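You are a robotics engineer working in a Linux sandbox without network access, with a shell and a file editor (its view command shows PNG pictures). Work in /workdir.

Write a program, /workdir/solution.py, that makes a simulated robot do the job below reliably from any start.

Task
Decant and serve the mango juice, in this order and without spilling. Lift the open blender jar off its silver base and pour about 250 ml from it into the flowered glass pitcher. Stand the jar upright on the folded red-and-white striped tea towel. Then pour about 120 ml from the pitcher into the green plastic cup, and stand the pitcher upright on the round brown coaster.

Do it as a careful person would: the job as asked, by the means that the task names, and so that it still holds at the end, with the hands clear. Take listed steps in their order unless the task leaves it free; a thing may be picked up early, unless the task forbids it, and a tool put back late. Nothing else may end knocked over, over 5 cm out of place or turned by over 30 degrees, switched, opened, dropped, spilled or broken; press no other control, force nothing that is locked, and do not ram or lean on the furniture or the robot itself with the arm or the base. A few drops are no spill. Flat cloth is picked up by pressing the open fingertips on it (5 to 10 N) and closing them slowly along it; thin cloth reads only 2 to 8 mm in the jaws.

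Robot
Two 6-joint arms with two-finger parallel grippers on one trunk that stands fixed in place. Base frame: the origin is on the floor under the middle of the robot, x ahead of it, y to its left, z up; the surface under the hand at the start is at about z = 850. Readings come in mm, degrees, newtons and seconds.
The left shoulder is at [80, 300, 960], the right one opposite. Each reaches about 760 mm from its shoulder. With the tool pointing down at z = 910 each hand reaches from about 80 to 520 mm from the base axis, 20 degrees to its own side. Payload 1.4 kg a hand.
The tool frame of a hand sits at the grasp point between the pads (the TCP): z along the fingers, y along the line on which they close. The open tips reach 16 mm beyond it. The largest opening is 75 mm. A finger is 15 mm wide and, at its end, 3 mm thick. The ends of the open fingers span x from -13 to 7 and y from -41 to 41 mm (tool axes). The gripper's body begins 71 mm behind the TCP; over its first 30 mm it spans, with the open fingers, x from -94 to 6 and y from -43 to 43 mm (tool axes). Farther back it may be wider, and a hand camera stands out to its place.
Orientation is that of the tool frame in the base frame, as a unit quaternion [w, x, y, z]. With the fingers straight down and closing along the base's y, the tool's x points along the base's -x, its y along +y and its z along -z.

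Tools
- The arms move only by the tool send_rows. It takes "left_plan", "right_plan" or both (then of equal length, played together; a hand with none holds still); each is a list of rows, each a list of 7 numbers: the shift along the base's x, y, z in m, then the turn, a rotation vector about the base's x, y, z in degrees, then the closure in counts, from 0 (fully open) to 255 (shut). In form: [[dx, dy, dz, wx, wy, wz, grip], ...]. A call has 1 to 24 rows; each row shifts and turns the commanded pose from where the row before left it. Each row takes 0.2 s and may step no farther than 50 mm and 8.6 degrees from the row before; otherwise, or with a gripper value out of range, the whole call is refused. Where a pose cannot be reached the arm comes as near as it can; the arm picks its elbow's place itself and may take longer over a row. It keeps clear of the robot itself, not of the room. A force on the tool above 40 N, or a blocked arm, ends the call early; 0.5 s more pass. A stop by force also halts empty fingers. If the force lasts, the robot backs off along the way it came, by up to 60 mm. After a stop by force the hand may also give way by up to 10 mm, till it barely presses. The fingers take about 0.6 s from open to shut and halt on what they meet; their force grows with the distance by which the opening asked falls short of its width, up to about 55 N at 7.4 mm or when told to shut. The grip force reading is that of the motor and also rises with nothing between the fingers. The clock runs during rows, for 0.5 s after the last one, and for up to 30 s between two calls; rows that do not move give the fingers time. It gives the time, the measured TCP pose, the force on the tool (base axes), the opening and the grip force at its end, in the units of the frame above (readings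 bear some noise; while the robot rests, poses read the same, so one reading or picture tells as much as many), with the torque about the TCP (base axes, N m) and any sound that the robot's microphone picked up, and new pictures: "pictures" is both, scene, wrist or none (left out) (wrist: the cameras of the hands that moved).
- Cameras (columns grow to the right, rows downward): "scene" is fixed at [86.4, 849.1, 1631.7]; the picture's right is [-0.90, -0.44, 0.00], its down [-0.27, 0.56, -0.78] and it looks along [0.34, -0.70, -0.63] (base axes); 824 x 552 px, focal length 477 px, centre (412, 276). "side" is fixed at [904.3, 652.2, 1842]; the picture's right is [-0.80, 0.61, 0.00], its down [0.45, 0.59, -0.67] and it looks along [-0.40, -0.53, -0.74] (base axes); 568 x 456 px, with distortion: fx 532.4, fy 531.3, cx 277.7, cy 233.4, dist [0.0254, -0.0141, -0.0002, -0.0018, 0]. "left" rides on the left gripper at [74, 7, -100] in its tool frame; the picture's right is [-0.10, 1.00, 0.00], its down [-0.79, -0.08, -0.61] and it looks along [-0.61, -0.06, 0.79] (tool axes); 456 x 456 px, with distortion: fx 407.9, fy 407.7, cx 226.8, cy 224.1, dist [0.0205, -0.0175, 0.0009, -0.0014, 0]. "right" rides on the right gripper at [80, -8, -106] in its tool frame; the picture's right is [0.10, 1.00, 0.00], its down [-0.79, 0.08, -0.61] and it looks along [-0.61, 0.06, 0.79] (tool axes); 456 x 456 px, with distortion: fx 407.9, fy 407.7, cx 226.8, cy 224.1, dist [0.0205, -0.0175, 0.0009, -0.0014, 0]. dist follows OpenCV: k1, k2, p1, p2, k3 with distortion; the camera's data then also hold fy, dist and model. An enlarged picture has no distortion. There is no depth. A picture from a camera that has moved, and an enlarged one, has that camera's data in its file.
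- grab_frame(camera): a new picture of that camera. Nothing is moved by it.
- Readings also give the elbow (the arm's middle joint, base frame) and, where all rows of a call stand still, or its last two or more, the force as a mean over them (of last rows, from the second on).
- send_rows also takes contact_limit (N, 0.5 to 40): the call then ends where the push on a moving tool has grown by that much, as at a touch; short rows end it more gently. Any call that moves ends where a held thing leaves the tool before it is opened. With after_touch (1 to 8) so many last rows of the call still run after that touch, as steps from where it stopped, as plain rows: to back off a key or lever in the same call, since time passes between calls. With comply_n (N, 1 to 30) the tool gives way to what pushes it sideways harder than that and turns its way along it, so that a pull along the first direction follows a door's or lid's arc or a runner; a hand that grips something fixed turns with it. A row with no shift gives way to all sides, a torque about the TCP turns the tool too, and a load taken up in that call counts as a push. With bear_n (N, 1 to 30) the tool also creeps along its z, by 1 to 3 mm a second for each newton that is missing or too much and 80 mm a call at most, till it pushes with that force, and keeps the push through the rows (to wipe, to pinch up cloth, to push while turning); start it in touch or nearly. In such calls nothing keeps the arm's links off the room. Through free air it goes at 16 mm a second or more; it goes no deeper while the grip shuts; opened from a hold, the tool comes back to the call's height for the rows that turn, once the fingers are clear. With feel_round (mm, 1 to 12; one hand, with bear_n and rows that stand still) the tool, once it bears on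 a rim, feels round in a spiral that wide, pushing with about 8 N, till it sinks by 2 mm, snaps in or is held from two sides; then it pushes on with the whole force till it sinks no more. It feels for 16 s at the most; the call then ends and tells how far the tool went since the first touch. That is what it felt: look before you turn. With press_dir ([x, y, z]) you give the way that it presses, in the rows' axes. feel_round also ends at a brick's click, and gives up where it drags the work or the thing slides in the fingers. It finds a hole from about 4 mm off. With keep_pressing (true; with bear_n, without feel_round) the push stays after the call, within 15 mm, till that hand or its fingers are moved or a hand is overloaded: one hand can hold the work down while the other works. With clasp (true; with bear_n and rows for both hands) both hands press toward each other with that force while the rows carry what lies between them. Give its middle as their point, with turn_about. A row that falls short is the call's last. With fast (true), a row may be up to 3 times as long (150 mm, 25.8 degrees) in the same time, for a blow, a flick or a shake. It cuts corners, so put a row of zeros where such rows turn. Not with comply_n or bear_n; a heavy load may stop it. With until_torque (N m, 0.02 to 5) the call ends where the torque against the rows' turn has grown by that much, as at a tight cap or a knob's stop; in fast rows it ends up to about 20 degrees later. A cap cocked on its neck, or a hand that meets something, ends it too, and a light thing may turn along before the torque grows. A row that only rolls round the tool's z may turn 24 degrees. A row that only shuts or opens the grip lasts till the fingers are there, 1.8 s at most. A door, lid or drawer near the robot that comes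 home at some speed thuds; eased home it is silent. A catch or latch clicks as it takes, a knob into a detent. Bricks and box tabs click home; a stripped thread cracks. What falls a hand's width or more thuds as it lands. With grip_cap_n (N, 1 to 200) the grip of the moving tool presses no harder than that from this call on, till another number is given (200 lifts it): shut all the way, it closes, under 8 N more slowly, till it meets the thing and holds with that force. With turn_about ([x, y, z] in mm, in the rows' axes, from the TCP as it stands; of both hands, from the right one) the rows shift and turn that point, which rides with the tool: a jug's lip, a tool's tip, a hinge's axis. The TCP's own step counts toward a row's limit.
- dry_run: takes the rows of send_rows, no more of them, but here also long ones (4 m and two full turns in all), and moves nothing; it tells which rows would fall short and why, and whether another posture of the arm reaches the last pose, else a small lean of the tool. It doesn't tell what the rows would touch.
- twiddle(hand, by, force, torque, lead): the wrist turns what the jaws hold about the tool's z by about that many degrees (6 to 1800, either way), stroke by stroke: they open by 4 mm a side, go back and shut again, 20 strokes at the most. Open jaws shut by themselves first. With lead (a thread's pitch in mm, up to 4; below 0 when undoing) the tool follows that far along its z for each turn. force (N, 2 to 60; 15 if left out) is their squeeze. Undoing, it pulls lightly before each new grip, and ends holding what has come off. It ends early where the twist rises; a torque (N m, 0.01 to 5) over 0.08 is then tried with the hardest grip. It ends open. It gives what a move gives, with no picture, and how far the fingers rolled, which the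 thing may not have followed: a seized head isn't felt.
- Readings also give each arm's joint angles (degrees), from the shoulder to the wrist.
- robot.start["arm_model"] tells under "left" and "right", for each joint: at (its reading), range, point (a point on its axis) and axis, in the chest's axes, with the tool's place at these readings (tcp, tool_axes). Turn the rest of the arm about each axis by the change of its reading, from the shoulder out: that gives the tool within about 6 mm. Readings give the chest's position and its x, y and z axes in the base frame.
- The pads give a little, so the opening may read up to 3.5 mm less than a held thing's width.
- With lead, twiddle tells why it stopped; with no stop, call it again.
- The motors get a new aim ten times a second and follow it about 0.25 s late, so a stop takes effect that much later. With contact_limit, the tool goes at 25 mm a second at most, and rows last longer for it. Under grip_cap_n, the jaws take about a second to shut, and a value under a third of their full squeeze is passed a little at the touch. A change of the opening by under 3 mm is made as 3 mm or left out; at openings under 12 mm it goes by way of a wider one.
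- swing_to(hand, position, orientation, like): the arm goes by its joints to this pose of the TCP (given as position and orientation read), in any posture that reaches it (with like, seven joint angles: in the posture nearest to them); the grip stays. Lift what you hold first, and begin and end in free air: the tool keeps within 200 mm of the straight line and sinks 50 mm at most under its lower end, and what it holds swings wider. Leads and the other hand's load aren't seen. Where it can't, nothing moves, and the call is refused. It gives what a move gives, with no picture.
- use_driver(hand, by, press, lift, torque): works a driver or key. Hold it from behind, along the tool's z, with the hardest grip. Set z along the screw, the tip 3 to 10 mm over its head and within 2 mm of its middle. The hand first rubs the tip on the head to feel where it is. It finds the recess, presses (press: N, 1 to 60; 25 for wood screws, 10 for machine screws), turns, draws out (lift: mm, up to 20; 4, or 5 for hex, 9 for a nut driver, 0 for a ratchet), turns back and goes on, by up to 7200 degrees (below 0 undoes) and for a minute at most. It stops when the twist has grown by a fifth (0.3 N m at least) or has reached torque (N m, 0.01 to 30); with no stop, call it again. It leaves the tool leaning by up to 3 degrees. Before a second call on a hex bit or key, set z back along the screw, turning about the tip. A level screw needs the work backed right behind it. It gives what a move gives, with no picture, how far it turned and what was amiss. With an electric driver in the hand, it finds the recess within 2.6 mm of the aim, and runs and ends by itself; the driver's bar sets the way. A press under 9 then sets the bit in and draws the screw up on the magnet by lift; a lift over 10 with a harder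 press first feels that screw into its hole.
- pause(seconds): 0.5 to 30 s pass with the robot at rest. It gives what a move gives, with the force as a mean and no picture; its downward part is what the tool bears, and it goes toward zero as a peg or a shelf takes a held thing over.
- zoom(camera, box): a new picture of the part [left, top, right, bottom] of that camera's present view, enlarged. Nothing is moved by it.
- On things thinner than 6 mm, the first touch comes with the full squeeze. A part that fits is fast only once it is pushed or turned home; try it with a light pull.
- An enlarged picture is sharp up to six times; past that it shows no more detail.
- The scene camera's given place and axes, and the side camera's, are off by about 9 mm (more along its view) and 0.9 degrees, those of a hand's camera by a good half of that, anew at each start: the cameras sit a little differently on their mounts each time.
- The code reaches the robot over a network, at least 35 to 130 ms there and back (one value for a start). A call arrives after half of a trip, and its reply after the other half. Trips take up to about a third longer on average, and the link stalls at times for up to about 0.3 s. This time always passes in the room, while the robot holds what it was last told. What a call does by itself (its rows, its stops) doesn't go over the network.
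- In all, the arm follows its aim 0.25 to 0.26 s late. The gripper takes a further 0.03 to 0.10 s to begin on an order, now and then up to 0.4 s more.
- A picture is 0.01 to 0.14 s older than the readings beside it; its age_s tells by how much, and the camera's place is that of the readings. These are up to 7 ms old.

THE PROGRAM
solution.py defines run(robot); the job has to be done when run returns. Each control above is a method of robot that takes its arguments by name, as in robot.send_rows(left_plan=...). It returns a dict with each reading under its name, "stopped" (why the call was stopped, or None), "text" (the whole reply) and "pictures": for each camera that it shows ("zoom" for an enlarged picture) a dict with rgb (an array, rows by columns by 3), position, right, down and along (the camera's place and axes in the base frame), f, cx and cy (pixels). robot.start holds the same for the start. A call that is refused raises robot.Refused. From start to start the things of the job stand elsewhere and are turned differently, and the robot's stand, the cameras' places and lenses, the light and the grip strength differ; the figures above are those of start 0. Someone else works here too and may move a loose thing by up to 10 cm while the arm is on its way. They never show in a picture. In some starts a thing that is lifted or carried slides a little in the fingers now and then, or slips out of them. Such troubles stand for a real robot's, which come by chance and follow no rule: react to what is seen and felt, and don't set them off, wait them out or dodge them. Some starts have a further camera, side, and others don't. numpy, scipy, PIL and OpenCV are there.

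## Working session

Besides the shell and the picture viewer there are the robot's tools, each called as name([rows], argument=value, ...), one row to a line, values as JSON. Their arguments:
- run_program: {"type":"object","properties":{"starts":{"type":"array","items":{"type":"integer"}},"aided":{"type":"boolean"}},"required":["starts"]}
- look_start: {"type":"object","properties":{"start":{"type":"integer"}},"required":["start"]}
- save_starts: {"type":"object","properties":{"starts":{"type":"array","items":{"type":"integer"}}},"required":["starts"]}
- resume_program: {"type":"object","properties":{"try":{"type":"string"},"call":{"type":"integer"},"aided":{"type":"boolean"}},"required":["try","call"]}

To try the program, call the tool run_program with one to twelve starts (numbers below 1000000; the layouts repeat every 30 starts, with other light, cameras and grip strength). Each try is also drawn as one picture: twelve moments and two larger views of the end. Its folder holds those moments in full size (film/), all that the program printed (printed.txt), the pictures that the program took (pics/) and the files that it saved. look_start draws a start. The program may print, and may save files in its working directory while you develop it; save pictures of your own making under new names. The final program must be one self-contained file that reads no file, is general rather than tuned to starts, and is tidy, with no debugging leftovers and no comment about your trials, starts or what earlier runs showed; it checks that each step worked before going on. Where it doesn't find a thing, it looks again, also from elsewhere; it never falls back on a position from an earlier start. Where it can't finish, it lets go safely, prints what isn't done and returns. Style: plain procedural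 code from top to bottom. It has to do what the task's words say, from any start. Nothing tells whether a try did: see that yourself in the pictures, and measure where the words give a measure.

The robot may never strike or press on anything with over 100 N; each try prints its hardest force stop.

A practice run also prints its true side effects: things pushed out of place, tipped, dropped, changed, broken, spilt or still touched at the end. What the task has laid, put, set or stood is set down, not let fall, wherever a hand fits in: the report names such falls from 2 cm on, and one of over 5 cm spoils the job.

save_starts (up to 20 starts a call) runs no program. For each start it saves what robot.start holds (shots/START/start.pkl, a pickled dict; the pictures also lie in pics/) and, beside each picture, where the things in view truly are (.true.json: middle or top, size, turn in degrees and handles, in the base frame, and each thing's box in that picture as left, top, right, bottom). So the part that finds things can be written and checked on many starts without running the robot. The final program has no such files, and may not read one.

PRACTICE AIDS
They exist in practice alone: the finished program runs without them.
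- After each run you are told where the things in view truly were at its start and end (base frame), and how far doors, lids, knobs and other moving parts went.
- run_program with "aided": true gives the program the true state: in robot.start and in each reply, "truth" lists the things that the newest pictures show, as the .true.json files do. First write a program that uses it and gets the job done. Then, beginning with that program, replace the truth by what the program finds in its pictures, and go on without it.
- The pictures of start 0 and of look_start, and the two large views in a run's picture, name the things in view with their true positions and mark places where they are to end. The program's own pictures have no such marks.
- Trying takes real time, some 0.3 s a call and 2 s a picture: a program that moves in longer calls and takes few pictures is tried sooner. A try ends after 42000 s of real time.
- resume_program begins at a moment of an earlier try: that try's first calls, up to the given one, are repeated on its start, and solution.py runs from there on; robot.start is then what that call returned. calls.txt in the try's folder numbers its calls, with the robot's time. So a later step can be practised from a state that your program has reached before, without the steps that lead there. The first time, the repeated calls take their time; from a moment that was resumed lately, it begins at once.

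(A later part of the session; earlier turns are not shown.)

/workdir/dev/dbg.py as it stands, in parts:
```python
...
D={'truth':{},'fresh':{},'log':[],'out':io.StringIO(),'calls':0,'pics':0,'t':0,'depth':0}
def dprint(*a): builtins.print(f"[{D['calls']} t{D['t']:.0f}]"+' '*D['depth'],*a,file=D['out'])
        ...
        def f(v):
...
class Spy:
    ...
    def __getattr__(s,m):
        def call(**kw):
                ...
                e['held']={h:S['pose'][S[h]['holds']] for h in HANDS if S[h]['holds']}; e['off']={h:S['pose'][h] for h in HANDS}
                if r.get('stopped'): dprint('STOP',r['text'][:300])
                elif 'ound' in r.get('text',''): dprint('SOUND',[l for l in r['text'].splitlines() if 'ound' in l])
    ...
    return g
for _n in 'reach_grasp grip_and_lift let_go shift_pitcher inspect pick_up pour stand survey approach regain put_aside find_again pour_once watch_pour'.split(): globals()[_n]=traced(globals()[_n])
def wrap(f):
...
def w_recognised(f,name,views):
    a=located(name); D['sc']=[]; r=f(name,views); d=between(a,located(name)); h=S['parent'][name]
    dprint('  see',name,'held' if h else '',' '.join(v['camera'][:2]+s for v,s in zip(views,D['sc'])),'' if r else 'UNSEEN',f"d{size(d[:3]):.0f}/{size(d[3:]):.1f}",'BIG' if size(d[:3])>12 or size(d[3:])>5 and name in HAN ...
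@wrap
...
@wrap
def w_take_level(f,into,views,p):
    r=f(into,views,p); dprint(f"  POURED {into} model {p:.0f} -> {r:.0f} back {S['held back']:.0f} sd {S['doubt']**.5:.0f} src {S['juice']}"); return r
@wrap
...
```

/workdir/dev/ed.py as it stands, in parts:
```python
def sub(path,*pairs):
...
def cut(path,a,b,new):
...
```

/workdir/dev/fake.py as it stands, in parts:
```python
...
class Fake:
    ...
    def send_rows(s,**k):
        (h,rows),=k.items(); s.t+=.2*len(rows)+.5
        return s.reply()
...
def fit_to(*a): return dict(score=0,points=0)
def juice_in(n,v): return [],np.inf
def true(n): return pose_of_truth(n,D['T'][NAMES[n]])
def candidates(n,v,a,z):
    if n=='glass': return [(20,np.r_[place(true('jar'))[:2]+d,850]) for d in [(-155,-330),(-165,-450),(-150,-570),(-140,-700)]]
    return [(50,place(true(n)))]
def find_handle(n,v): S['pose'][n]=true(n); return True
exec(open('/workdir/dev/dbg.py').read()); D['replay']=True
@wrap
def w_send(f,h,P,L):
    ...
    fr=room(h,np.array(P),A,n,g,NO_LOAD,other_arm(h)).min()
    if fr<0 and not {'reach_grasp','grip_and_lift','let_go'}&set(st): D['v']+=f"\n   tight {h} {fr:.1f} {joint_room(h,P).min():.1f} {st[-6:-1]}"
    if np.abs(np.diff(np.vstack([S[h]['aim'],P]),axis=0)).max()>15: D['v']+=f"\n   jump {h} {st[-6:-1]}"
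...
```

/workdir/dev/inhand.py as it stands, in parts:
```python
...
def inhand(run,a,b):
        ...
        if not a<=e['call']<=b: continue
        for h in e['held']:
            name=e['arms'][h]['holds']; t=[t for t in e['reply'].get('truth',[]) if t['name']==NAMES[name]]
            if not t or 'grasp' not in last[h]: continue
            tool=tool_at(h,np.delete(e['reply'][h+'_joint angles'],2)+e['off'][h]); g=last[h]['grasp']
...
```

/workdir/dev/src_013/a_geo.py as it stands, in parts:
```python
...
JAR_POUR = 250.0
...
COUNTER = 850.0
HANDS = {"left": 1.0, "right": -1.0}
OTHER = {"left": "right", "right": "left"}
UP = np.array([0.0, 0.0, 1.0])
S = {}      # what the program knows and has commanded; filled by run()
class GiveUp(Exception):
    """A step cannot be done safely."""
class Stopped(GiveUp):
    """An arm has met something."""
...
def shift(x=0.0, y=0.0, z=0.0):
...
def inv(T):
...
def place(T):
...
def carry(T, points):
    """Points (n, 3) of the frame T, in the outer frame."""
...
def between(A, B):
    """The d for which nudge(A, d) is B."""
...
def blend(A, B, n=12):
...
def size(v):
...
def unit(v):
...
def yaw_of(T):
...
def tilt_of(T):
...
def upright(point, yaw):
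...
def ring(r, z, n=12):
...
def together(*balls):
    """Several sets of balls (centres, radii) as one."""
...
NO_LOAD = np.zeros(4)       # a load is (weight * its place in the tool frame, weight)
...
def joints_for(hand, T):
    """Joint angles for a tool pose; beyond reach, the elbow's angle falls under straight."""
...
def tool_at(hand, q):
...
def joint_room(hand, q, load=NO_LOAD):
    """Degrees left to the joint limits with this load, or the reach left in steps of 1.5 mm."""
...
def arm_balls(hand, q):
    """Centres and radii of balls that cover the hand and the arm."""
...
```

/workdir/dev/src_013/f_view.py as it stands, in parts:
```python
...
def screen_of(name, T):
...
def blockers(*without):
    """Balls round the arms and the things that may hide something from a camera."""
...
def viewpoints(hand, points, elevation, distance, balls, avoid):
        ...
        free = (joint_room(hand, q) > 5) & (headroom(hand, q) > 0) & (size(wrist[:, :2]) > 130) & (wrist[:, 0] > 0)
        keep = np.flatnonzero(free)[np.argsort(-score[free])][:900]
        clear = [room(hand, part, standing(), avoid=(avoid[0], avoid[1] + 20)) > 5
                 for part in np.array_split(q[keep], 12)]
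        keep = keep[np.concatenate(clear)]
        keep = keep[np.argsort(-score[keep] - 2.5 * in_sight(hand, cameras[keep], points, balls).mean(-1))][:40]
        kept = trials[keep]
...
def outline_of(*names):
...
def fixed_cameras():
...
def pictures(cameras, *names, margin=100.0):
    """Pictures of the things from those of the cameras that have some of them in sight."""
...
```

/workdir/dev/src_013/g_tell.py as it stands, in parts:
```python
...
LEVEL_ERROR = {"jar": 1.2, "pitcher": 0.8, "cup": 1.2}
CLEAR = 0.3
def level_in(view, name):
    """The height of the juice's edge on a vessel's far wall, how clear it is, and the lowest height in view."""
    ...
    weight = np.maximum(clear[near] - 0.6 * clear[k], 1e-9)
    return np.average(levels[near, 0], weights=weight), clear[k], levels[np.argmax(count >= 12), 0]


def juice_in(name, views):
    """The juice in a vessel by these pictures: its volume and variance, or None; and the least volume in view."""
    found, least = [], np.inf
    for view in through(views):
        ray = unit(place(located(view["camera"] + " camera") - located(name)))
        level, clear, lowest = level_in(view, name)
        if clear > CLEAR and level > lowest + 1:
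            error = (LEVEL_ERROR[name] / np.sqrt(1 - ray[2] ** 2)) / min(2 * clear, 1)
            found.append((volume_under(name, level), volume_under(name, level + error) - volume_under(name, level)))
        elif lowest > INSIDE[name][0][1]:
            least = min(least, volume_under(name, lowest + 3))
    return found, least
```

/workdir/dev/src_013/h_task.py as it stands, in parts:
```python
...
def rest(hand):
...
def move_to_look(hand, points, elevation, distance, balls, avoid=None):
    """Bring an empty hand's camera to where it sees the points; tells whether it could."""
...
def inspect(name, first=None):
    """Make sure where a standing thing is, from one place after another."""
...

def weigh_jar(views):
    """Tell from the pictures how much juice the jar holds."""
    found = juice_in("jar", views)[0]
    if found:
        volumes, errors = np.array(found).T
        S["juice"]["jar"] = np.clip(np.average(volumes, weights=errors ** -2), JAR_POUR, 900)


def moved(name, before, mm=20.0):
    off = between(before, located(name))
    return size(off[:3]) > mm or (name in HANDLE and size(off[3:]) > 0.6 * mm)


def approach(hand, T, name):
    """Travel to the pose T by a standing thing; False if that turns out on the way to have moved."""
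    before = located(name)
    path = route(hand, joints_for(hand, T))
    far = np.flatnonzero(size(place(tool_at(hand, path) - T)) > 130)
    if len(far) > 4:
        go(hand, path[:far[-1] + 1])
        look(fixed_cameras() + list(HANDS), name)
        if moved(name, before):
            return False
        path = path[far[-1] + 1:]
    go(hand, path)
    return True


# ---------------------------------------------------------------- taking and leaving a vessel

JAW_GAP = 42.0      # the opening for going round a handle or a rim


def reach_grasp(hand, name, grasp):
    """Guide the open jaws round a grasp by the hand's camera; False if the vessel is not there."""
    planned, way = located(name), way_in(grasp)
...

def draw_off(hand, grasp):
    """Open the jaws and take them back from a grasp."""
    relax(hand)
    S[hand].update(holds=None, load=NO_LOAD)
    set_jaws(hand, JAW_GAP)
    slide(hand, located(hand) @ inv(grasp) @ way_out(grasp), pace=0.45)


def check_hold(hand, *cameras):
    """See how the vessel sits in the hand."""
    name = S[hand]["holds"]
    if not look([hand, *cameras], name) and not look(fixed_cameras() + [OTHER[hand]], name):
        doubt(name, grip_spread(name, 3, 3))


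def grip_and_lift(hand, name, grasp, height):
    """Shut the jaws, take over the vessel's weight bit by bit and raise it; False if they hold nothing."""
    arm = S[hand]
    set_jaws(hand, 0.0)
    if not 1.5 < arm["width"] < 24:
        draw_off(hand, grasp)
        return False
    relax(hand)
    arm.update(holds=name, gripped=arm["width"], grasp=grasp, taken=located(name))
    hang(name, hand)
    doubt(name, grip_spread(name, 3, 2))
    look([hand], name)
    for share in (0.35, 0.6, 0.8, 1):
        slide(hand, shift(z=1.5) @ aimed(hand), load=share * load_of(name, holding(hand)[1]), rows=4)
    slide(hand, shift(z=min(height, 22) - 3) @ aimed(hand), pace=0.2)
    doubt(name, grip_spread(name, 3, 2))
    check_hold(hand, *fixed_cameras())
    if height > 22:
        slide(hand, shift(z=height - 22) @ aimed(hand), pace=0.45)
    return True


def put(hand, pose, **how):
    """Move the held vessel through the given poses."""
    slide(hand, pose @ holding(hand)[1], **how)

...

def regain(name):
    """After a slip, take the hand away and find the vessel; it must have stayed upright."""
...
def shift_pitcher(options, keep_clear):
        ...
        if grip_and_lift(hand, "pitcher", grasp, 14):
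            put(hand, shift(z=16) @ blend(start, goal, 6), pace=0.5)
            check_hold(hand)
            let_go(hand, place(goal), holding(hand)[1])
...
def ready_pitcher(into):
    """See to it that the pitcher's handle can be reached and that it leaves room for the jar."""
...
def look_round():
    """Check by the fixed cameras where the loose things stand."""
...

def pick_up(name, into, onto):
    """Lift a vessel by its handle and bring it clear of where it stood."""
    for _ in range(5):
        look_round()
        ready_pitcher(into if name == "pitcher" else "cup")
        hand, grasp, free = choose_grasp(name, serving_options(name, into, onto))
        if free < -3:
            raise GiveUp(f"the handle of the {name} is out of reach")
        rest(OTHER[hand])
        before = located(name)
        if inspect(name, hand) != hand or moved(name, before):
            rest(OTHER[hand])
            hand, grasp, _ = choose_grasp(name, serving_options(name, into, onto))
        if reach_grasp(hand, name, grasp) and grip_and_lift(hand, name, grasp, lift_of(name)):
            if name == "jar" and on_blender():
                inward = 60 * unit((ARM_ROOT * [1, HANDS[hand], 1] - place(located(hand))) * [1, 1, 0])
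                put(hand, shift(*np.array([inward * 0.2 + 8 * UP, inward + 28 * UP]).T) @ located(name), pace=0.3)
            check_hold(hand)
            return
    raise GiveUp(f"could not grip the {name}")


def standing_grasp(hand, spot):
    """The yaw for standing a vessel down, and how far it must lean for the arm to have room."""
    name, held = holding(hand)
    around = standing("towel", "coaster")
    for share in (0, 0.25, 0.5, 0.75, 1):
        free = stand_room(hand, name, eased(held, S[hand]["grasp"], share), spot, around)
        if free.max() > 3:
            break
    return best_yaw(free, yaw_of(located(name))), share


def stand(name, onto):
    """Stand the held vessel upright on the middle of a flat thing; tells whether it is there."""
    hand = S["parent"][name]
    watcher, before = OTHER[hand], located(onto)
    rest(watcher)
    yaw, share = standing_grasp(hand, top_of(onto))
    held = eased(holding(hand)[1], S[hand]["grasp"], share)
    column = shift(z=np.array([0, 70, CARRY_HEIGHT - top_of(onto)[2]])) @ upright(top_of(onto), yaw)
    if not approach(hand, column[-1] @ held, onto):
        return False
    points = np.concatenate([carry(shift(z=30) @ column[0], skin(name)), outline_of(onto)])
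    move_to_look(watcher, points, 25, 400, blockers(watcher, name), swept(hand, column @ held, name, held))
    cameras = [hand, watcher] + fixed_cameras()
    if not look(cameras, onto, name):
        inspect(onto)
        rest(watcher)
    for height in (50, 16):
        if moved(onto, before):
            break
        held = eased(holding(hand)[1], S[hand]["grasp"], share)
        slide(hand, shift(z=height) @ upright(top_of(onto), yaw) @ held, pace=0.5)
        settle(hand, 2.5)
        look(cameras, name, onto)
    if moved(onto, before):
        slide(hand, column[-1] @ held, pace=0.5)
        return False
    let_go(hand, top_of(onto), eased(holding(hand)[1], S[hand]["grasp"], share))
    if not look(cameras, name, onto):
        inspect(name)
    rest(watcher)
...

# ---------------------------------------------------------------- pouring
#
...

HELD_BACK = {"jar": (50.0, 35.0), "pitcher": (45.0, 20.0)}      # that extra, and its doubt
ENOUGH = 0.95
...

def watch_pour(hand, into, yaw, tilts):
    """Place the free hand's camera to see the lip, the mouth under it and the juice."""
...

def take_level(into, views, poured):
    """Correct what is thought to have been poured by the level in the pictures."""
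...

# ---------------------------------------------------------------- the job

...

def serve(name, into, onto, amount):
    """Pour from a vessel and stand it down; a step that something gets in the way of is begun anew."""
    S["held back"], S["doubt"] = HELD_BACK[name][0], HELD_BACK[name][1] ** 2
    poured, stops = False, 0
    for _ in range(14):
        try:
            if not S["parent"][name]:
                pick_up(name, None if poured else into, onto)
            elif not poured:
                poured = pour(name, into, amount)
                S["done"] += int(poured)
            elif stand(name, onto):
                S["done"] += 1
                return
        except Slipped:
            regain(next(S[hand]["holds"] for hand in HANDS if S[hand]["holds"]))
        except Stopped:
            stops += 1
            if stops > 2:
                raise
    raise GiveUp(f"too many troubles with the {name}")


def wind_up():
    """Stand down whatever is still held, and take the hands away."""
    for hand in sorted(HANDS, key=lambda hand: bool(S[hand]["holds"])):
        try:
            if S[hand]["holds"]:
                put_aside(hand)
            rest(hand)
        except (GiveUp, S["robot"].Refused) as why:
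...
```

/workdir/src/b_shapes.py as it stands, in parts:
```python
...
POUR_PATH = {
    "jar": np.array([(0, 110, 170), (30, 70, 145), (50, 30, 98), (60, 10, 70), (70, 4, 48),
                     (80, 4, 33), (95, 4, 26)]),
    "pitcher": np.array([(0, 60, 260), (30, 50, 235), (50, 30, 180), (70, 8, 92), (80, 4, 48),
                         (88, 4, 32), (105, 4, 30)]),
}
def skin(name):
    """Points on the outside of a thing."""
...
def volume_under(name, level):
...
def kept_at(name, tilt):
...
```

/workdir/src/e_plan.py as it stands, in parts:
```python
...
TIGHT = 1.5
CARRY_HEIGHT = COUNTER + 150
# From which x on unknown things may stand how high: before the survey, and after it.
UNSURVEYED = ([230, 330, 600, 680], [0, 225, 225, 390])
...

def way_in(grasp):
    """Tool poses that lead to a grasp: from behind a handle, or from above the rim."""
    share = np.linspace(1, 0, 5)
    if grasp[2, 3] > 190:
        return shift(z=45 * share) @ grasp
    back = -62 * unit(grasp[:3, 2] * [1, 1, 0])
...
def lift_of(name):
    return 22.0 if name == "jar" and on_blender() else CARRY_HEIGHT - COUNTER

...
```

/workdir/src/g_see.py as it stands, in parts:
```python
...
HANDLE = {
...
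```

View /workdir/v/m.jpg

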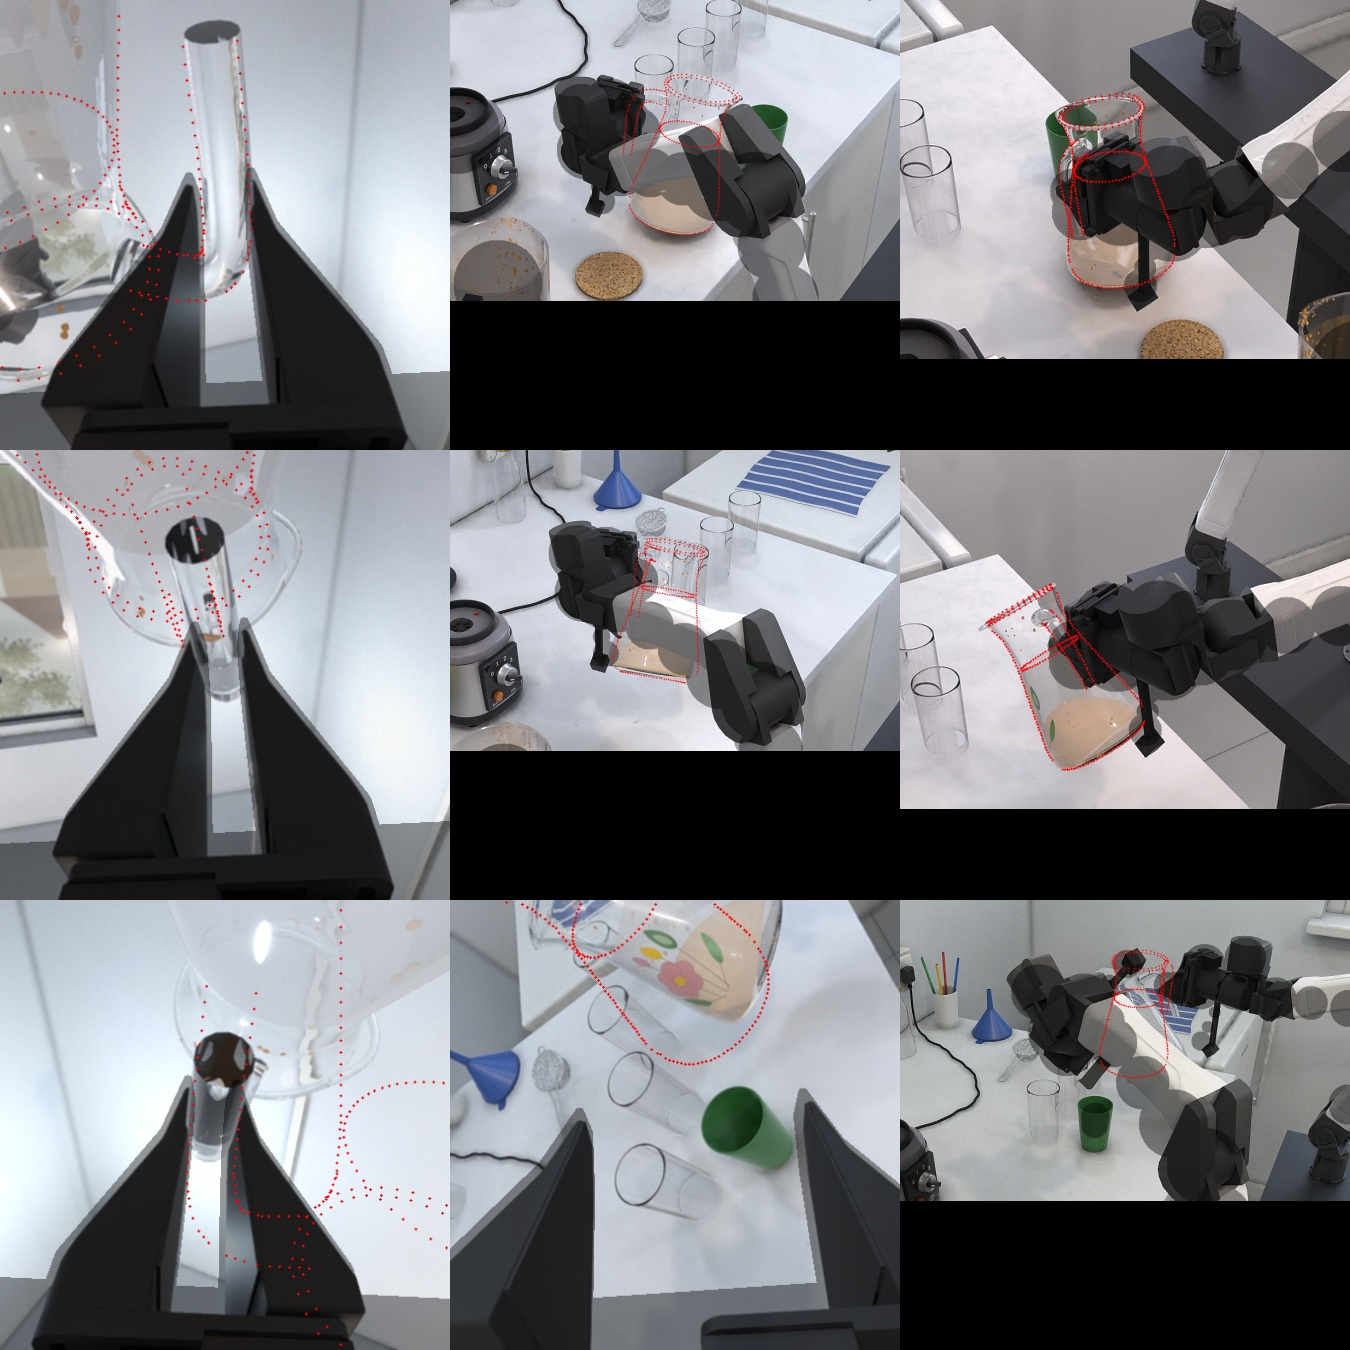

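```bash
cd /workdir && export OMP_NUM_THREADS=1 && python3 - <<'E'
import sys; sys.path.insert(0,'dev')
from ed import *
H='src/h_task.py'
cut(H,'def weigh_jar(','# ---------------------------------------------------------------- taking and leaving','''def weigh_jar(views):
    """Tell from the pictures how much juice the jar holds; it must be enough for the job."""
    found = [(volume, error) for volume, error in juice_in("jar", views)[0] if volume > JAR_POUR]
    if found:
        volumes, errors = np.array(found).T
        usual = abs(volumes - np.median(volumes)) <= np.median(abs(volumes - np.median(volumes))) + 20
        S["juice"]["jar"] = np.average(volumes[usual], weights=errors[usual] ** -2)


def moved(name, before, mm=20.0):
    off = between(before, located(name))
    return size(off[:3]) > mm or (name in HANDLE and size(off[3:]) > 0.6 * mm)


def slid_by(hand, grasp):
    """The degrees by which a held vessel has turned in the jaws since it was held at this grasp."""
    return size(between(holding(hand)[1], grasp)[3:])


def approach(hand, T, name):
    """Travel to the pose T by a standing thing; False if that moves on the way, or what is held slides."""
    before, (vessel, held) = located(name), holding(hand)
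    path = route(hand, joints_for(hand, T))
    far = np.flatnonzero(size(place(tool_at(hand, path) - T)) > 130)
    if len(far) > 4:
        go(hand, path[:far[-1] + 1])
        look(fixed_cameras() + list(HANDS), name, *[vessel] * bool(vessel))
        if moved(name, before) or (vessel and slid_by(hand, held) > SLID):
            return False
        path = path[far[-1] + 1:]
    go(hand, path)
    return True


''')
sub(H,('''JAW_GAP = 42.0      # the opening for going round a handle or a rim
''','''JAW_GAP = 42.0      # the opening for going round a handle or a rim
SLID = 9.0          # a turn in the jaws after which the way is planned anew
'''))
cut(H,'def draw_off(','def regain(','''def draw_off(hand, grasp):
    """Open the jaws and take them back from a grasp."""
    relax(hand)
    S[hand].update(holds=None, load=NO_LOAD, options={"grip_cap_n": 200})
    set_jaws(hand, JAW_GAP)
    slide(hand, located(hand) @ inv(grasp) @ way_out(grasp), pace=0.45)


def check_hold(hand):
    """See how the vessel sits in the hand, if need be from close by with the other one."""
    name, other = S[hand]["holds"], OTHER[hand]
    if look([hand] + fixed_cameras() + [other], name):
        return
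    for elevation in (20, 50):
        move_to_look(other, outline_of(name), elevation, 480, blockers(other, name))
        seen = look([other, hand] + fixed_cameras(), name)
        rest(other)
        if seen:
            return
    raise GiveUp(f"cannot see the {name} in the hand")


def grip_and_lift(hand, name, grasp, height):
    """Shut the jaws, take over the vessel's weight bit by bit and raise it; False if they hold nothing."""
    arm = S[hand]
    set_jaws(hand, 0.0)
    if not 1.5 < arm["width"] < 24:
        draw_off(hand, grasp)
        return False
    relax(hand)
    arm.update(holds=name, gripped=arm["width"], grasp=grasp, taken=located(name))
    hang(name, hand)
    doubt(name, grip_spread(name, 3, 2))
    look([hand], name)
    for share in (0.35, 0.6, 0.8, 1):
        slide(hand, shift(z=1.5) @ aimed(hand), load=share * load_of(name, holding(hand)[1]), rows=4)
    slide(hand, shift(z=height - 3) @ aimed(hand), pace=0.2)
    doubt(name, grip_spread(name, 3, 2))
    check_hold(hand)
    return True


def let_go(hand, spot, grasp):
    """Lower the held vessel till the spot bears it, right it if it leans, and draw the open hand off."""
    arm = S[hand]
    name, load = arm["holds"], arm["load"]
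    down = upright(spot, yaw_of(located(hand) @ inv(grasp)))
    slide(hand, shift(z=-6) @ down @ grasp, pace=0.15)
    for share in (0.65, 0.3, 0):
        follow(hand, arm["aim"], load=share * load, rows=4)
    if foot_height(name) > spot[2] + 25:
        slide(hand, shift(z=50) @ down @ grasp, pace=0.15, load=load)
        raise Stopped(f"the {name} does not come down on its place")
    if tilt_of(located(name)) > 10:
        grasp, arm["options"] = arm["grasp"], {"grip_cap_n": 12}
        slide(hand, down @ grasp, pace=0.15)
        S["pose"][name] = inv(grasp)
    T = located(name)
    believe(name, upright([*place(T)[:2], spot[2]], yaw_of(T)), standing_spread(10, 8) + spread([0, 0, 2], 0))
    draw_off(hand, grasp)


''')
sub(H,('''            put(hand, shift(z=16) @ blend(start, goal, 6), pace=0.5)
''','''            slide(hand, shift(z=16) @ blend(start, goal, 6) @ holding(hand)[1], pace=0.5)
'''))
cut(H,'def pick_up(','def standing_grasp(','''def pick_up(name, into, onto):
    """Take a vessel by its handle and lift it a little."""
    for _ in range(5):
        look_round()
        ready_pitcher(into if name == "pitcher" else "cup")
        hand, grasp, free = choose_grasp(name, serving_options(name, into, onto))
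        if free < -3:
            raise GiveUp(f"the handle of the {name} is out of reach")
        rest(OTHER[hand])
        before = located(name)
        if inspect(name, hand) != hand or moved(name, before):
            rest(OTHER[hand])
            hand, grasp, _ = choose_grasp(name, serving_options(name, into, onto))
        if reach_grasp(hand, name, grasp) and grip_and_lift(hand, name, grasp, FIRST_LIFT):
            return
    raise GiveUp(f"could not grip the {name}")


def raise_clear(hand):
    """Bring the held vessel up to the height at which it is carried."""
    rise = CARRY_HEIGHT - place(located(S[hand]["holds"]))[2]
    if rise > 40:
        slide(hand, shift(z=rise) @ aimed(hand), pace=0.45)
        check_hold(hand)


''')
cut(H,'def standing_grasp(','# ---------------------------------------------------------------- pouring','''def standing_grasp(hand, spot):
    """The yaw for standing a vessel down, and how far it must lean for the arm to have room."""
    name, held = holding(hand)
    around = standing("towel", "coaster")
    for share in np.linspace(0, 1, 9):
        free = stand_room(hand, name, eased(held, S[hand]["grasp"], share), spot, around)
        if free.max() > 3:
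            break
    return best_yaw(free, yaw_of(located(name))), share


def stand(name, onto):
    """Stand the held vessel upright on the middle of a flat thing; tells whether it is there."""
    hand = S["parent"][name]
    watcher, before, held = OTHER[hand], located(onto), holding(hand)[1]
    rest(watcher)
    yaw, share = standing_grasp(hand, top_of(onto))
    grasp = eased(held, S[hand]["grasp"], share)
    column = shift(z=np.array([0, 70, CARRY_HEIGHT - top_of(onto)[2]])) @ upright(top_of(onto), yaw)
    if not approach(hand, column[-1] @ grasp, onto):
        return False
    points = np.concatenate([carry(shift(z=30) @ column[0], skin(name)), outline_of(onto)])
    move_to_look(watcher, points, 25, 400, blockers(watcher, name), swept(hand, column @ grasp, name, held))
    cameras = [hand, watcher] + fixed_cameras()
    seen = look(cameras, onto, name)
    if onto not in seen:
        inspect(onto)
        rest(watcher)
    if name not in seen:
        check_hold(hand)
    for height in (50, 16, 0):
        if moved(onto, before) or slid_by(hand, held) > SLID:
            return False
        grasp = eased(holding(hand)[1], S[hand]["grasp"], share)
        if height:
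            slide(hand, shift(z=height) @ upright(top_of(onto), yaw) @ grasp, pace=0.5)
            settle(hand, 2.5)
            look(cameras, name, onto)
    let_go(hand, top_of(onto), grasp)
    if name not in look(cameras, name, onto):
        inspect(name)
    rest(watcher)
    rest(hand)
    return size(place(located(name) - located(onto))[:2]) < OFF_CENTRE[onto]


def free_spot(hand):
    """A place for the held vessel: where it stood, else near the counter's front, else where it is to end."""
    (name, held), planned = holding(hand), S[hand]["grasp"]
    front = min(place(located(thing))[0] for thing in ("cup", "coaster", "towel"))
    spots = [np.array([x, HANDS[hand] * y, COUNTER]) for x in (front + 25, front + 70) for y in range(-100, 500, 60)]
    spots += [place(S[hand]["taken"])] * bool(S[hand]["taken"][2, 3] < COUNTER + 30)
    scores = [min(gap(spot[None], 60.0, standing()) / 2.5, 6) - size(spot - place(located(name))) / 200 for spot in spots]
    spots, scores = spots + [top_of(STANDS_ON[name])], scores + [1.0]
    for k, spot in enumerate(spots):
        free = stand_room(hand, name, eased(held, planned, 0.5), spot, standing("towel", "coaster")).max()
        scores[k] += 3 * min(free - 4, 0)
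    return spots[np.argmax(scores)]


def put_aside(hand):
    """Stand the held vessel on a free place."""
    name, held = holding(hand)
    spot = free_spot(hand)
    yaw, share = standing_grasp(hand, spot)
    grasp = eased(held, S[hand]["grasp"], share)
    if size(place(located(hand) - upright(spot, yaw) @ grasp)) > 70:
        raise_clear(hand)
        travel(hand, upright([*spot[:2], CARRY_HEIGHT], yaw) @ grasp)
    slide(hand, upright(spot + 20 * UP, yaw) @ grasp, pace=0.5)
    settle(hand, 2.5)
    look([hand] + fixed_cameras(), name)
    let_go(hand, spot, eased(holding(hand)[1], S[hand]["grasp"], share))


''')
cut(H,'HELD_BACK = ','def watch_pour(','''HELD_BACK = {"jar": (22.0, 18.0), "pitcher": (64.0, 15.0)}      # that extra, and its doubt
FIRST_SHARE, ENOUGH = 0.72, 0.94        # of the amount: the aim of the first tilt, and what will do
DARK = 75.0         # less juice than this may not show in a picture


def tilt_to(hand, mouth, yaw, tilt, pace):
    """Tilt the held vessel along its path over a mouth."""
    name, held = holding(hand)
    now = tilt_of(aimed(hand) @ inv(held))
    tilts = np.linspace(now, tilt, 2 + int(abs(tilt - now) / 10))[1:]
    slide(hand, pour_tools(name, mouth, yaw, tilts, held, S[hand]["grasp"]), pace=pace, load=load_of(name, held, tilt))


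''')
cut(H,'def take_level(','# ---------------------------------------------------------------- the job','''def take_level(name, into, cameras):
    """Correct what is thought to have been poured by the level of the juice; tells whether that shows."""
    juice = S["juice"]
    views = [view for view in pictures(cameras, into, margin=20) if take_fit(fit_to(view, into, into))]
    found = juice_in(into, views)
    for volume, error in sorted(found, key=lambda reading: abs(reading[0] - juice[into])):
        if abs(volume - juice[into]) < 4 * np.sqrt(S["doubt"] + error ** 2):
            gain = S["doubt"] / (S["doubt"] + error ** 2)
            more = gain * (volume - juice[into])
            juice[name], juice[into] = juice[name] - more, juice[into] + more
            S["held back"], S["doubt"] = S["held back"] - more, (1 - gain) * S["doubt"]
    return bool(found)


def pour_once(hand, into, yaw, amount):
    """One tilt that should pour the amount, and back to where nothing runs."""
    name, juice, mouth, width = S[hand]["holds"], S["juice"], top_of(into), S[hand]["width"]
    tilt = min(tilt_keeping(name, juice[name] - amount - S["held back"]), POUR_PATH[name][-1, 0])
    back = tilt_keeping(name, juice[name] - amount) - 22
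    tilt_to(hand, mouth, yaw, tilt - 9, 0.6)
    if abs(S[hand]["width"] - width) < 0.6:         # else the vessel has shifted in the jaws
        lag = np.clip(tilt - 9 - tilt_of(located(name)), -1.5, 1.5)
        tilt_to(hand, mouth, yaw, tilt + lag + 0.5, 0.2)
        wait(1.2)
    flown = max(juice[name] - kept_at(name, tilt_of(located(name))) - S["held back"], 0)
    juice[name], juice[into] = juice[name] - flown, juice[into] + flown
    S["doubt"] += (0.04 * juice[into] + 3) ** 2
    tilt_to(hand, mouth, yaw, back, 0.6)
    wait(1.5)


def pour(name, into, amount):
    """Tilt the held vessel over another until that has got the amount; False if it had to break off."""
    hand, juice = S["parent"][name], S["juice"]
    held, planned, before = holding(hand)[1], S[hand]["grasp"], located(into)
    cameras = [hand, OTHER[hand]] + fixed_cameras()
    rest(OTHER[hand])
    yaw = best_yaw(pour_room(hand, name, held, planned, top_of(into), standing("towel", "coaster")), yaw_of(located(name)))
    if not approach(hand, pour_tools(name, top_of(into), yaw, 0.0, held, planned), into):
        return False
    onset = tilt_keeping(name, juice[name])
    watch_pour(hand, into, yaw, np.array([onset - 18, onset + 12]))
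    seen, mouth, tilts = look(cameras, into, name), None, [0.55 * onset, onset - 18]
    try:
        for _ in range(10):
            if len(seen) < 2 or moved(into, before, 30) or slid_by(hand, held) > SLID or juice[into] > ENOUGH * amount:
                break
            mouth = top_of(into)
            if tilts:
                tilt_to(hand, mouth, yaw, tilts.pop(0), 0.6)
                settle(hand, 3)
                seen = look(cameras, into, name)
            else:
                pour_once(hand, into, yaw, min(amount - juice[into], FIRST_SHARE * amount))
                seen = look(cameras, into, name)
                take_level(name, into, cameras[1:])
        else:
            raise GiveUp(f"the {name} gives no more juice")
    finally:
        if mouth is not None and S[hand]["width"] > 0.4 * S[hand]["gripped"]:
            tilt_to(hand, mouth, yaw, 0.0, 0.7)
    check_hold(hand)
    if into not in seen:
        inspect(into)
    return juice[into] > ENOUGH * amount


''')
cut(H,'def serve(','def wind_up(','''def serve(name, into, onto, amount):
    """Pour from a vessel and stand it down; a step that something gets in the way of is begun anew."""
    S["held back"], S["doubt"] = HELD_BACK[name][0], HELD_BACK[name][1] ** 2
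    poured, stops, regrips = False, 0, 0
    for _ in range(24):
        hand = S["parent"][name]
        try:
            if not hand:
                pick_up(name, None if poured else into, onto)
            elif not poured and slid_by(hand, S[hand]["grasp"]) > ASKEW[name] and regrips < 3:
                regrips += 1
                put_aside(hand)
            elif place(located(name))[2] < CARRY_HEIGHT - 40:
                raise_clear(hand)
            elif not poured:
                poured = pour(name, into, amount)
                S["done"] += int(poured)
            elif stand(name, onto):
                S["done"] += 1
                return
        except Slipped:
            regain(next(S[hand]["holds"] for hand in HANDS if S[hand]["holds"]))
        except Stopped:
            stops += 1
            if stops > 3:
                raise
    raise GiveUp(f"too many troubles with the {name}")


''')
sub(H,('''SLID = 9.0          # a turn in the jaws after which the way is planned anew
''','''SLID = 9.0          # a turn in the jaws after which the way is planned anew
ASKEW = {"jar": 22.0, "pitcher": 14.0}      # and one after which the vessel is gripped anew before pouring
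STANDS_ON = {"jar": "towel", "pitcher": "coaster"}
OFF_CENTRE = {"towel": 35.0, "coaster": 22.0}       # how far from the middle it may stand
'''),('in juice_in("jar", views)[0] if','in juice_in("jar", views) if'))
sub('src/e_plan.py',('''    return 22.0 if name == "jar" and on_blender() else CARRY_HEIGHT - COUNTER''','''    return FIRST_LIFT if name == "jar" and on_blender() else CARRY_HEIGHT - COUNTER'''),
('CARRY_HEIGHT = COUNTER + 150\n','FIRST_LIFT = 22.0\nCARRY_HEIGHT = COUNTER + 150\n'))
cut('src/g_tell.py','def juice_in(',None,'''def juice_in(name, views):
    """The juice in a vessel, as (volume, error) from each picture that shows its level."""
    found = []
    for view in through(views):
        ray = unit(place(located(view["camera"] + " camera") - located(name)))
        level, clear, lowest = level_in(view, name)
        if clear > CLEAR and level > lowest + 1:
            error = (LEVEL_ERROR[name] / np.sqrt(1 - ray[2] ** 2)) / min(2 * clear, 1)
            found.append((volume_under(name, level), volume_under(name, level + error) - volume_under(name, level)))
    return found
''')
E
sed -n 1,400p src/h_task.py | sed -n '/^def shift_pitcher/,/^def ready/p'
```

```text
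def shift_pitcher(options, keep_clear):
    """Take the pitcher by its rim, and turn and shift it just over the counter."""
    hand, grasp, goal = choose_shift(options, keep_clear)
    rest(OTHER[hand])
    if reach_grasp(hand, "pitcher", grasp):
        start = located("pitcher")
        if grip_and_lift(hand, "pitcher", grasp, 14):
            slide(hand, shift(z=16) @ blend(start, goal, 6) @ holding(hand)[1], pace=0.5)
            check_hold(hand)
            let_go(hand, place(goal), holding(hand)[1])
    inspect("pitcher", hand)


def ready_pitcher(into):
```

```bash
cd /workdir && export OMP_NUM_THREADS=1 && python3 - <<'E'
import sys; sys.path.insert(0,'dev')
from ed import *
H='src/h_task.py'
sub(H,('''        hand = S["parent"][name]
        try:
            if not hand:
                pick_up(name, None if poured else into, onto)
            elif not poured and slid_by(hand, S[hand]["grasp"]) > ASKEW[name] and regrips < 3:
''','''        hand = next((hand for hand in HANDS if S[hand]["holds"]), None)
        try:
            if not hand:
                pick_up(name, None if poured else into, onto)
            elif by_rim(S[hand]["grasp"]):
                put_aside(hand)
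            elif not poured and slid_by(hand, S[hand]["grasp"]) > ASKEW[name] and regrips < 3:
'''))
sub('src/e_plan.py',('''def way_in(grasp):''','''def by_rim(grasp):
    return grasp[2, 3] > 190


def way_in(grasp):'''),('    if grasp[2, 3] > 190:\n','    if by_rim(grasp):\n'))
sub('dev/dbg.py',("'reach_grasp grip_and_lift","'raise_clear check_hold find_in_jaws reach_grasp grip_and_lift"),
('''def w_take_level(f,into,views,p):
    r=f(into,views,p); dprint(f"  POURED {into} model {p:.0f} -> {r:.0f} back {S['held back']:.0f} sd {S['doubt']**.5:.0f} src {S['juice']}"); return r''',
'''def w_take_level(f,name,into,*a):
    p=S['juice'][into]; r=f(name,into,*a); dprint(f"  POURED {into} model {p:.0f} -> {S['juice'][into]:.0f} back {S['held back']:.0f} sd {S['doubt']**.5:.0f} left {S['juice'][name]:.0f}"); return r'''),
('''f"tilt {tilt_of(located(name)):.1f} w{S[h]['width']}" if h else \'\')''','''f"tilt {tilt_of(located(name)):.1f} w{S[h]['width']} slid {Rotation.from_matrix((S['pose'][name]@S[h]['grasp'])[:3,:3]).as_euler('YZX',degrees=True).round().astype(int).tolist()}" if h else \'\')'''),
('''                if r.get('stopped'):''','''                for h in e['held']:
                    if r[h+'_grip_force']<30 or abs(r[h+'_gripper_width']-S[h]['width'])>0.5: dprint('GRIP',h,r[h+'_gripper_width'],r[h+'_grip_force'])
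                if r.get('stopped'):'''))
sub('dev/fake.py',("        (h,rows),=k.items(); s.t","        rows=k.get('left_plan') or k['right_plan']; s.t"),
("def juice_in(n,v): return [],np.inf","""def juice_in(n,v):
    if n=='cup' and 'LO' not in D['v']:
        D['v']+=' LO'
        for c,l in S['lens'].items():
            if c!=S['parent']['pitcher']: D['v']+=f" {c[:2]}{level_in(dict(l,camera=c,widths={h:S[h]['width'] for h in HANDS}),n)[2]:.0f}"
    return []"""))
sub('src/g_tell.py',("levels[np.argmax(count >= 12), 0]","levels[np.argmax(np.r_[count[:-1], 12] >= 12), 0]"))
E
time python3 dev/fake.py $(seq 0 29) 2>&1 | cut -c1-260
```

```text
0  | r v0.99 el22 d511 | r v1.00 el25 d547 | l v1.00 el55 d478 LO sc62 le3 si39 | l v1.00 el24 d340  shift 1 [330 t333] cpu 7 real 7 pics 193 
1  | l v0.95 el22 d591 | l v0.88 el25 d403 | l v1.00 el34 d465 LO sc80 le51 si56 | l v1.00 el25 d424  shift 1 [328 t328] cpu 7 real 7 pics 192 
2  | r v0.99 el22 d496 | r v1.00 el24 d495 | l v0.96 el26 d430 LO sc80 le66 si3 | l v0.97 el19 d395  shift 0 [282 t288] cpu 6 real 6 pics 170 
3  | r v0.98 el23 d513 | r v0.97 el24 d464 | r v1.00 el53 d425 LO sc33 ri6 si38 | r v1.00 el25 d418  shift 0 [279 t294] cpu 6 real 6 pics 167 
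4  | r v0.99 el21 d498 | r v0.97 el26 d487 | l v1.00 el62 d429 LO sc40 le3 si40 | l v1.00 el25 d336  shift 0 [291 t288] cpu 5 real 6 pics 176 
5  | r v0.91 el22 d459 | r v0.99 el25 d544 | r v0.96 el59 d372 LO sc3 ri3 si27 | r v1.00 el25 d389  shift 0 [286 t284] cpu 5 real 5 pics 173 
6  | r v0.98 el22 d507 | r v1.00 el26 d491 | r v1.00 el62 d440 LO sc29 ri3 si3 | r v1.00 el25 d417  shift 1 [327 t329] cpu 7 real 7 pics 191 
7  | r v0.99 el22 d514 | r v0.97 el25 d480 | r v1.00 el61 d400 LO sc52 ri3 si24 | r v1.00 el25 d392  shift 1 [325 t324] cpu 7 real 7 pics 191 
9  | r v0.98 el21 d518 | r v0.99 el25 d507 | r v1.00 el59 d356 LO sc40 ri3 si48 | r v1.00 el25 d401  shift 1 [328 t325] cpu 6 real 7 pics 192 
8  | l v0.92 el22 d485 | l Falsev0.01 el45 d351 | l v0.89 el29 d550 LO sc3 le62 si80 | l v1.00 el17 d390  shift 1 [319 t311] cpu 7 real 7 pics 187 
10  | r v0.99 el21 d475 | r v1.00 el25 d499 | r v1.00 el62 d415 LO sc80 ri3 si72 | r v1.00 el25 d382  shift 0 [287 t292] cpu 5 real 6 pics 173 
11  | r v0.99 el21 d511 | r v1.00 el25 d439 | l v1.00 el58 d422 LO sc13 le3 si42 | l v1.00 el26 d356  shift 1 [327 t341] cpu 7 real 7 pics 191 
12  | r v0.99 el23 d515 | r v0.99 el25 d475 | r v1.00 el62 d384 LO sc3 ri3 si80 | r v1.00 el25 d431  shift 0 [286 t292] cpu 5 real 6 pics 173 
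13  | r v1.00 el22 d528 | r v1.00 el25 d526 | r v0.99 el51 d361 LO sc80 ri9 si63 | r v1.00 el26 d413  shift 1 [320 t329] cpu 6 real 6 pics 186 
14  | r v0.99 el22 d527 | r v1.00 el25 d472 | r v0.99 el62 d325 LO sc50 ri3 si46 | r v1.00 el24 d401  shift 1 [325 t326] cpu 7 real 7 pics 191 
15  | r v0.99 el22 d532 | r v1.00 el25 d468 | r v1.00 el55 d408 LO sc62 ri3 si3 | r v1.00 el25 d439  shift 0 [285 t287] cpu 5 real 5 pics 172 
16  | r v0.99 el22 d503 | r v1.00 el25 d503 | l v1.00 el59 d456 LO sc14 le3 si20 | l v1.00 el25 d344  shift 1 [331 t325] cpu 6 real 6 pics 192 
17  | r v0.96 el22 d487 | r v1.00 el25 d477 | r v1.00 el61 d434 LO sc80 ri3 si56 | r v1.00 el25 d408  shift 1 [326 t332] cpu 6 real 7 pics 189 
18  | r v0.95 el21 d454 | r v1.00 el25 d477 | l v0.99 el62 d406 LO sc50 le3 si27 | l v1.00 el24 d399  shift 1 [334 t336] cpu 7 real 7 pics 195 
19  | r v0.93 el24 d478 | r v1.00 el27 d420 | r v1.00 el62 d339 LO sc15 ri3 si8 | r v1.00 el25 d411  shift 1 [324 t318] cpu 7 real 7 pics 191 
21  | r v0.99 el21 d508 | r v1.00 el25 d434 | r v1.00 el53 d397 LO sc64 ri3 si3 | r v1.00 el25 d389  shift 0 [281 t280] cpu 6 real 6 pics 170 
20  | r v0.99 el22 d520 | r v0.96 el25 d503 | l v1.00 el36 d361 LO sc16 le44 si11 | l v1.00 el23 d336  shift 1 [328 t315] cpu 6 real 6 pics 193 
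22  | l v0.95 el21 d489 | l Falsev0.00 el40 d384 | l v0.97 el29 d513 LO sc3 le61 si47 | l v0.97 el18 d405  shift 0 [282 t277] cpu 6 real 6 pics 169 
23  | l v0.94 el22 d530 | l Falsev0.00 el46 d346
   tight right -2.6 27.4 ['serve', 'stand', 'rest', 'travel', 'go'] | r v0.91 el40 d262 LO sc3 ri30 si24 | r v1.00 el25 d358  shift 1 [318 t317] cpu 6 real 6 pics 184 
25  | r v0.99 el21 d481 | r v0.99 el25 d547 | l v0.98 el61 d400 LO sc45 le3 si63 | l v1.00 el25 d355  shift 0 [292 t293] cpu 6 real 6 pics 176 
24  | r v0.99 el22 d531 | r v1.00 el25 d484 | r v0.98 el63 d395 LO sc41 ri3 si16 | r v1.00 el25 d368  shift 0 [286 t296] cpu 6 real 6 pics 173 
27  | r v0.98 el22 d531 | r v0.97 el25 d468 | r Falsev0.00 el34 d456 LO sc15 ri80 si32 | r v0.98 el19 d421  shift 0 [279 t276] cpu 5 real 5 pics 168 
26  | r v0.98 el23 d489 | r v0.99 el24 d461 | r v1.00 el62 d420 LO sc54 ri3 si52 | r v1.00 el25 d414  shift 1 [328 t330] cpu 6 real 7 pics 191 
28  | r v0.99 el22 d510 | r v0.99 el25 d512 | l v1.00 el60 d374 LO sc56 le3 si54 | l v1.00 el26 d368  shift 1 [329 t324] cpu 7 real 7 pics 193 
29  | l v0.94 el19 d516 | l v0.96 el24 d426 | l v1.00 el30 d459 LO sc3 le59 si36 | l v1.00 el25 d409  shift 1 [332 t332] cpu 7 real 7 pics 195 
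real	1m34.766s
user	3m0.059s
sys	0m5.726s
```

```bash
cd /workdir && export OMP_NUM_THREADS=1 && python3 - <<'E'
import sys; sys.path.insert(0,'dev')
from ed import *
H='src/h_task.py'
sub('src/f_view.py',('''        keep = np.flatnonzero(free)[np.argsort(-score[free])][:900]
        clear = [room(hand, part, standing(), avoid=(avoid[0], avoid[1] + 20)) > 5
                 for part in np.array_split(q[keep], 12)]
        keep = keep[np.concatenate(clear)]
''','''        keep = np.zeros(0, int)
        for part in np.array_split(np.flatnonzero(free)[np.argsort(-score[free])], 1 + free.sum() // 75):
            if len(keep) < 500:
                keep = np.r_[keep, part[room(hand, q[part], standing(), avoid=(avoid[0], avoid[1] + 20)) > 5]]
'''))
cut(H,'def watch_pour(','def pour_once(','''def juice_view(name):
    """Points of a vessel that a camera should see to read the juice's level, and a good elevation and distance."""
    points = carry(located(name), ring(30, 100, 60) if name == "cup" else ring(60, 22, 60))
    return np.concatenate([outline_of(name), points]), *((62, 340) if name == "cup" else (22, 420))


def watch_pour(hand, into, yaw, tilts):
    """Place the free hand's camera to see the lip, the mouth under it and the juice."""
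    name, held = holding(hand)
    poses = pouring(name, top_of(into), yaw, tilts)
    lip = carry(poses[-1], skin(name)[skin(name)[:, 2] > 150])
    balls = together(blockers(*HANDS, name, into), screen_of(name, poses[0]),
                     arm_balls(hand, joints_for(hand, poses[0] @ held)))
    tools = pour_tools(name, top_of(into), yaw, np.arange(0, tilts[-1] + 15, 12), held, S[hand]["grasp"])
    points, elevation, distance = juice_view(into)
    move_to_look(OTHER[hand], np.concatenate([lip, points]), elevation, distance, balls, swept(hand, tools, name, held))


def take_level(name, into, vessel, cameras):
    """Correct what is thought to have been poured by the level in either vessel; tells whether that shows."""
    juice = S["juice"]
    views = [view for view in pictures(cameras, vessel, margin=20) if take_fit(fit_to(view, vessel, vessel))]
    found = juice_in(vessel, views)
    if vessel == name:
        found = [(juice[name] + juice[into] - volume, error + 4) for volume, error in found]
    found = [(volume, error) for volume, error in found if (volume - juice[into]) ** 2 < 16 * (S["doubt"] + error ** 2)]
    for volume, error in found:
        gain = S["doubt"] / (S["doubt"] + error ** 2)
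        more = gain * (volume - juice[into])
        juice[name], juice[into] = juice[name] - more, juice[into] + more
        S["held back"], S["doubt"] = S["held back"] - more, (1 - gain) * S["doubt"]
    return bool(found)


def seek_level(name, into):
    """Look for the level from elsewhere: in the vessel that got the juice, else in the one that gave it."""
    hand = OTHER[S["parent"][name]]
    for vessel in (into, name):
        move_to_look(hand, *juice_view(vessel), blockers(hand, vessel))
        if take_level(name, into, vessel, [hand] + fixed_cameras()):
            break


''')
cut(H,'    seen, mouth, tilts = look(','# ---------------------------------------------------------------- the job','''    seen, mouth, measured, tilts = look(cameras, into, name), None, True, [0.55 * onset, onset - 18]
    try:
        for _ in range(10):
            steady = len(seen) == 2 and not moved(into, before, 30) and slid_by(hand, held) < SLID
            if not (steady and measured) or juice[into] > ENOUGH * amount:
                break
            mouth = top_of(into)
            if tilts:
                tilt_to(hand, mouth, yaw, tilts.pop(0), 0.6)
                settle(hand, 3)
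                seen = look(cameras, into, name)
            else:
                pour_once(hand, into, yaw, min(amount - juice[into], FIRST_SHARE * amount))
                seen = look(cameras, into, name)
                measured = take_level(name, into, into, cameras[1:])
        else:
            raise GiveUp(f"the {name} gives no more juice")
    finally:
        if mouth is not None and S[hand]["width"] > 0.4 * S[hand]["gripped"]:
            tilt_to(hand, mouth, yaw, 0.0, 0.7)
    check_hold(hand)
    if into not in seen:
        inspect(into)
    if not measured:
        seek_level(name, into)
    return juice[into] > ENOUGH * amount


''')
sub(H,('''DARK = 75.0         # less juice than this may not show in a picture
''',''))
sub('dev/fake.py',("    return []","    return [(S['juice'][n],8)] if n!='cup' or os.environ.get('CUP','1')=='1' else []"),
("{joint_room(h,P).min():.1f} {st","{joint_room(h,P).min():.1f} { {k:round(float(gap(*moving_balls(h,np.array(P),n,g),{k:T}).min())) for k,T in A.items()} } arm {ball_gap(*moving_balls(h,np.array(P),n,g),*other_arm(h)).min():.0f} {room(h,np.array(P),A,n,g,NO_LOAD,other_arm(h)).round()} {st"))
sub('dev/dbg.py',("'raise_clear","'seek_level raise_clear"))
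E
time python3 dev/fake.py 8 22 23 27 2>&1 | cut -c1-460;  CUP=0 python3 dev/fake.py 1 2 3 4 2>&1 | cut -c1-460
```

```text
22  | l v0.95 el21 d489 | l Falsev0.00 el40 d384 | l v0.97 el29 d513 LO sc3 le61 si47 | l v0.97 el18 d405  shift 0 [282 t277] cpu 6 real 6 pics 169 
8  | l v0.92 el22 d485 | l Falsev0.01 el45 d351 | l v0.89 el29 d550 LO sc3 le62 si80 | l v1.00 el17 d390  shift 1 [318 t306] cpu 6 real 6 pics 187 
27  | r v0.98 el22 d531 | r v0.97 el25 d468 | r Falsev0.00 el34 d456 LO sc15 ri80 si32 | r v0.98 el19 d421  shift 0 [279 t276] cpu 5 real 5 pics 168 
23  | l v0.94 el22 d530 | l Falsev0.00 el46 d346
   tight right -2.6 27.4 {'jar': -6, 'cup': 227, 'pitcher': 368, 'blender': 413, 'glass 0': 443, 'glass 1': 461, 'glass 2': 500, 'glass 3': 500} arm 19 [ 4.  3.  2. -1. -3.  6. 18. 28. 30. 29. 29. 29. 28. 28. 28. 28. 28. 27.] ['serve', 'stand', 'rest', 'travel', 'go'] | r v0.91 el40 d262 LO sc3 ri30 si24 | r v1.00 el25 d358  shift 1 [318 t317] cpu 6 real 6 pics 184 
2  | r v0.99 el22 d496 | r v1.00 el24 d495 | l v0.96 el26 d430 LO sc80 le66 si3 | l v0.92 el28 d476 | l v0.98 el18 d384 ['< pour False'] shift 0 [325 t339] cpu 7 real 7 pics 198 
1  | l v0.95 el22 d591 | l v0.88 el25 d403 | l v1.00 el34 d465 LO sc80 le51 si56 | l v1.00 el37 d552 | l v1.00 el25 d406 ['< pour False'] shift 1 [369 t369] cpu 7 real 7 pics 220 
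3  | r v0.98 el22 d537 | r v0.97 el24 d464 | r v1.00 el53 d425 LO sc33 ri6 si38 | r v1.00 el53 d406 | r v1.00 el25 d416 ['< pour False'] shift 0 [318 t327] cpu 7 real 7 pics 195 
4  | r v0.99 el21 d498 | r v0.97 el26 d487 | l v1.00 el62 d429 LO sc40 le3 si40 | l v1.00 el64 d394 | l v1.00 el26 d357 ['< pour False'] shift 0 [330 t320] cpu 6 real 6 pics 204 
real	0m12.238s
user	0m22.487s
sys	0m0.710s
```

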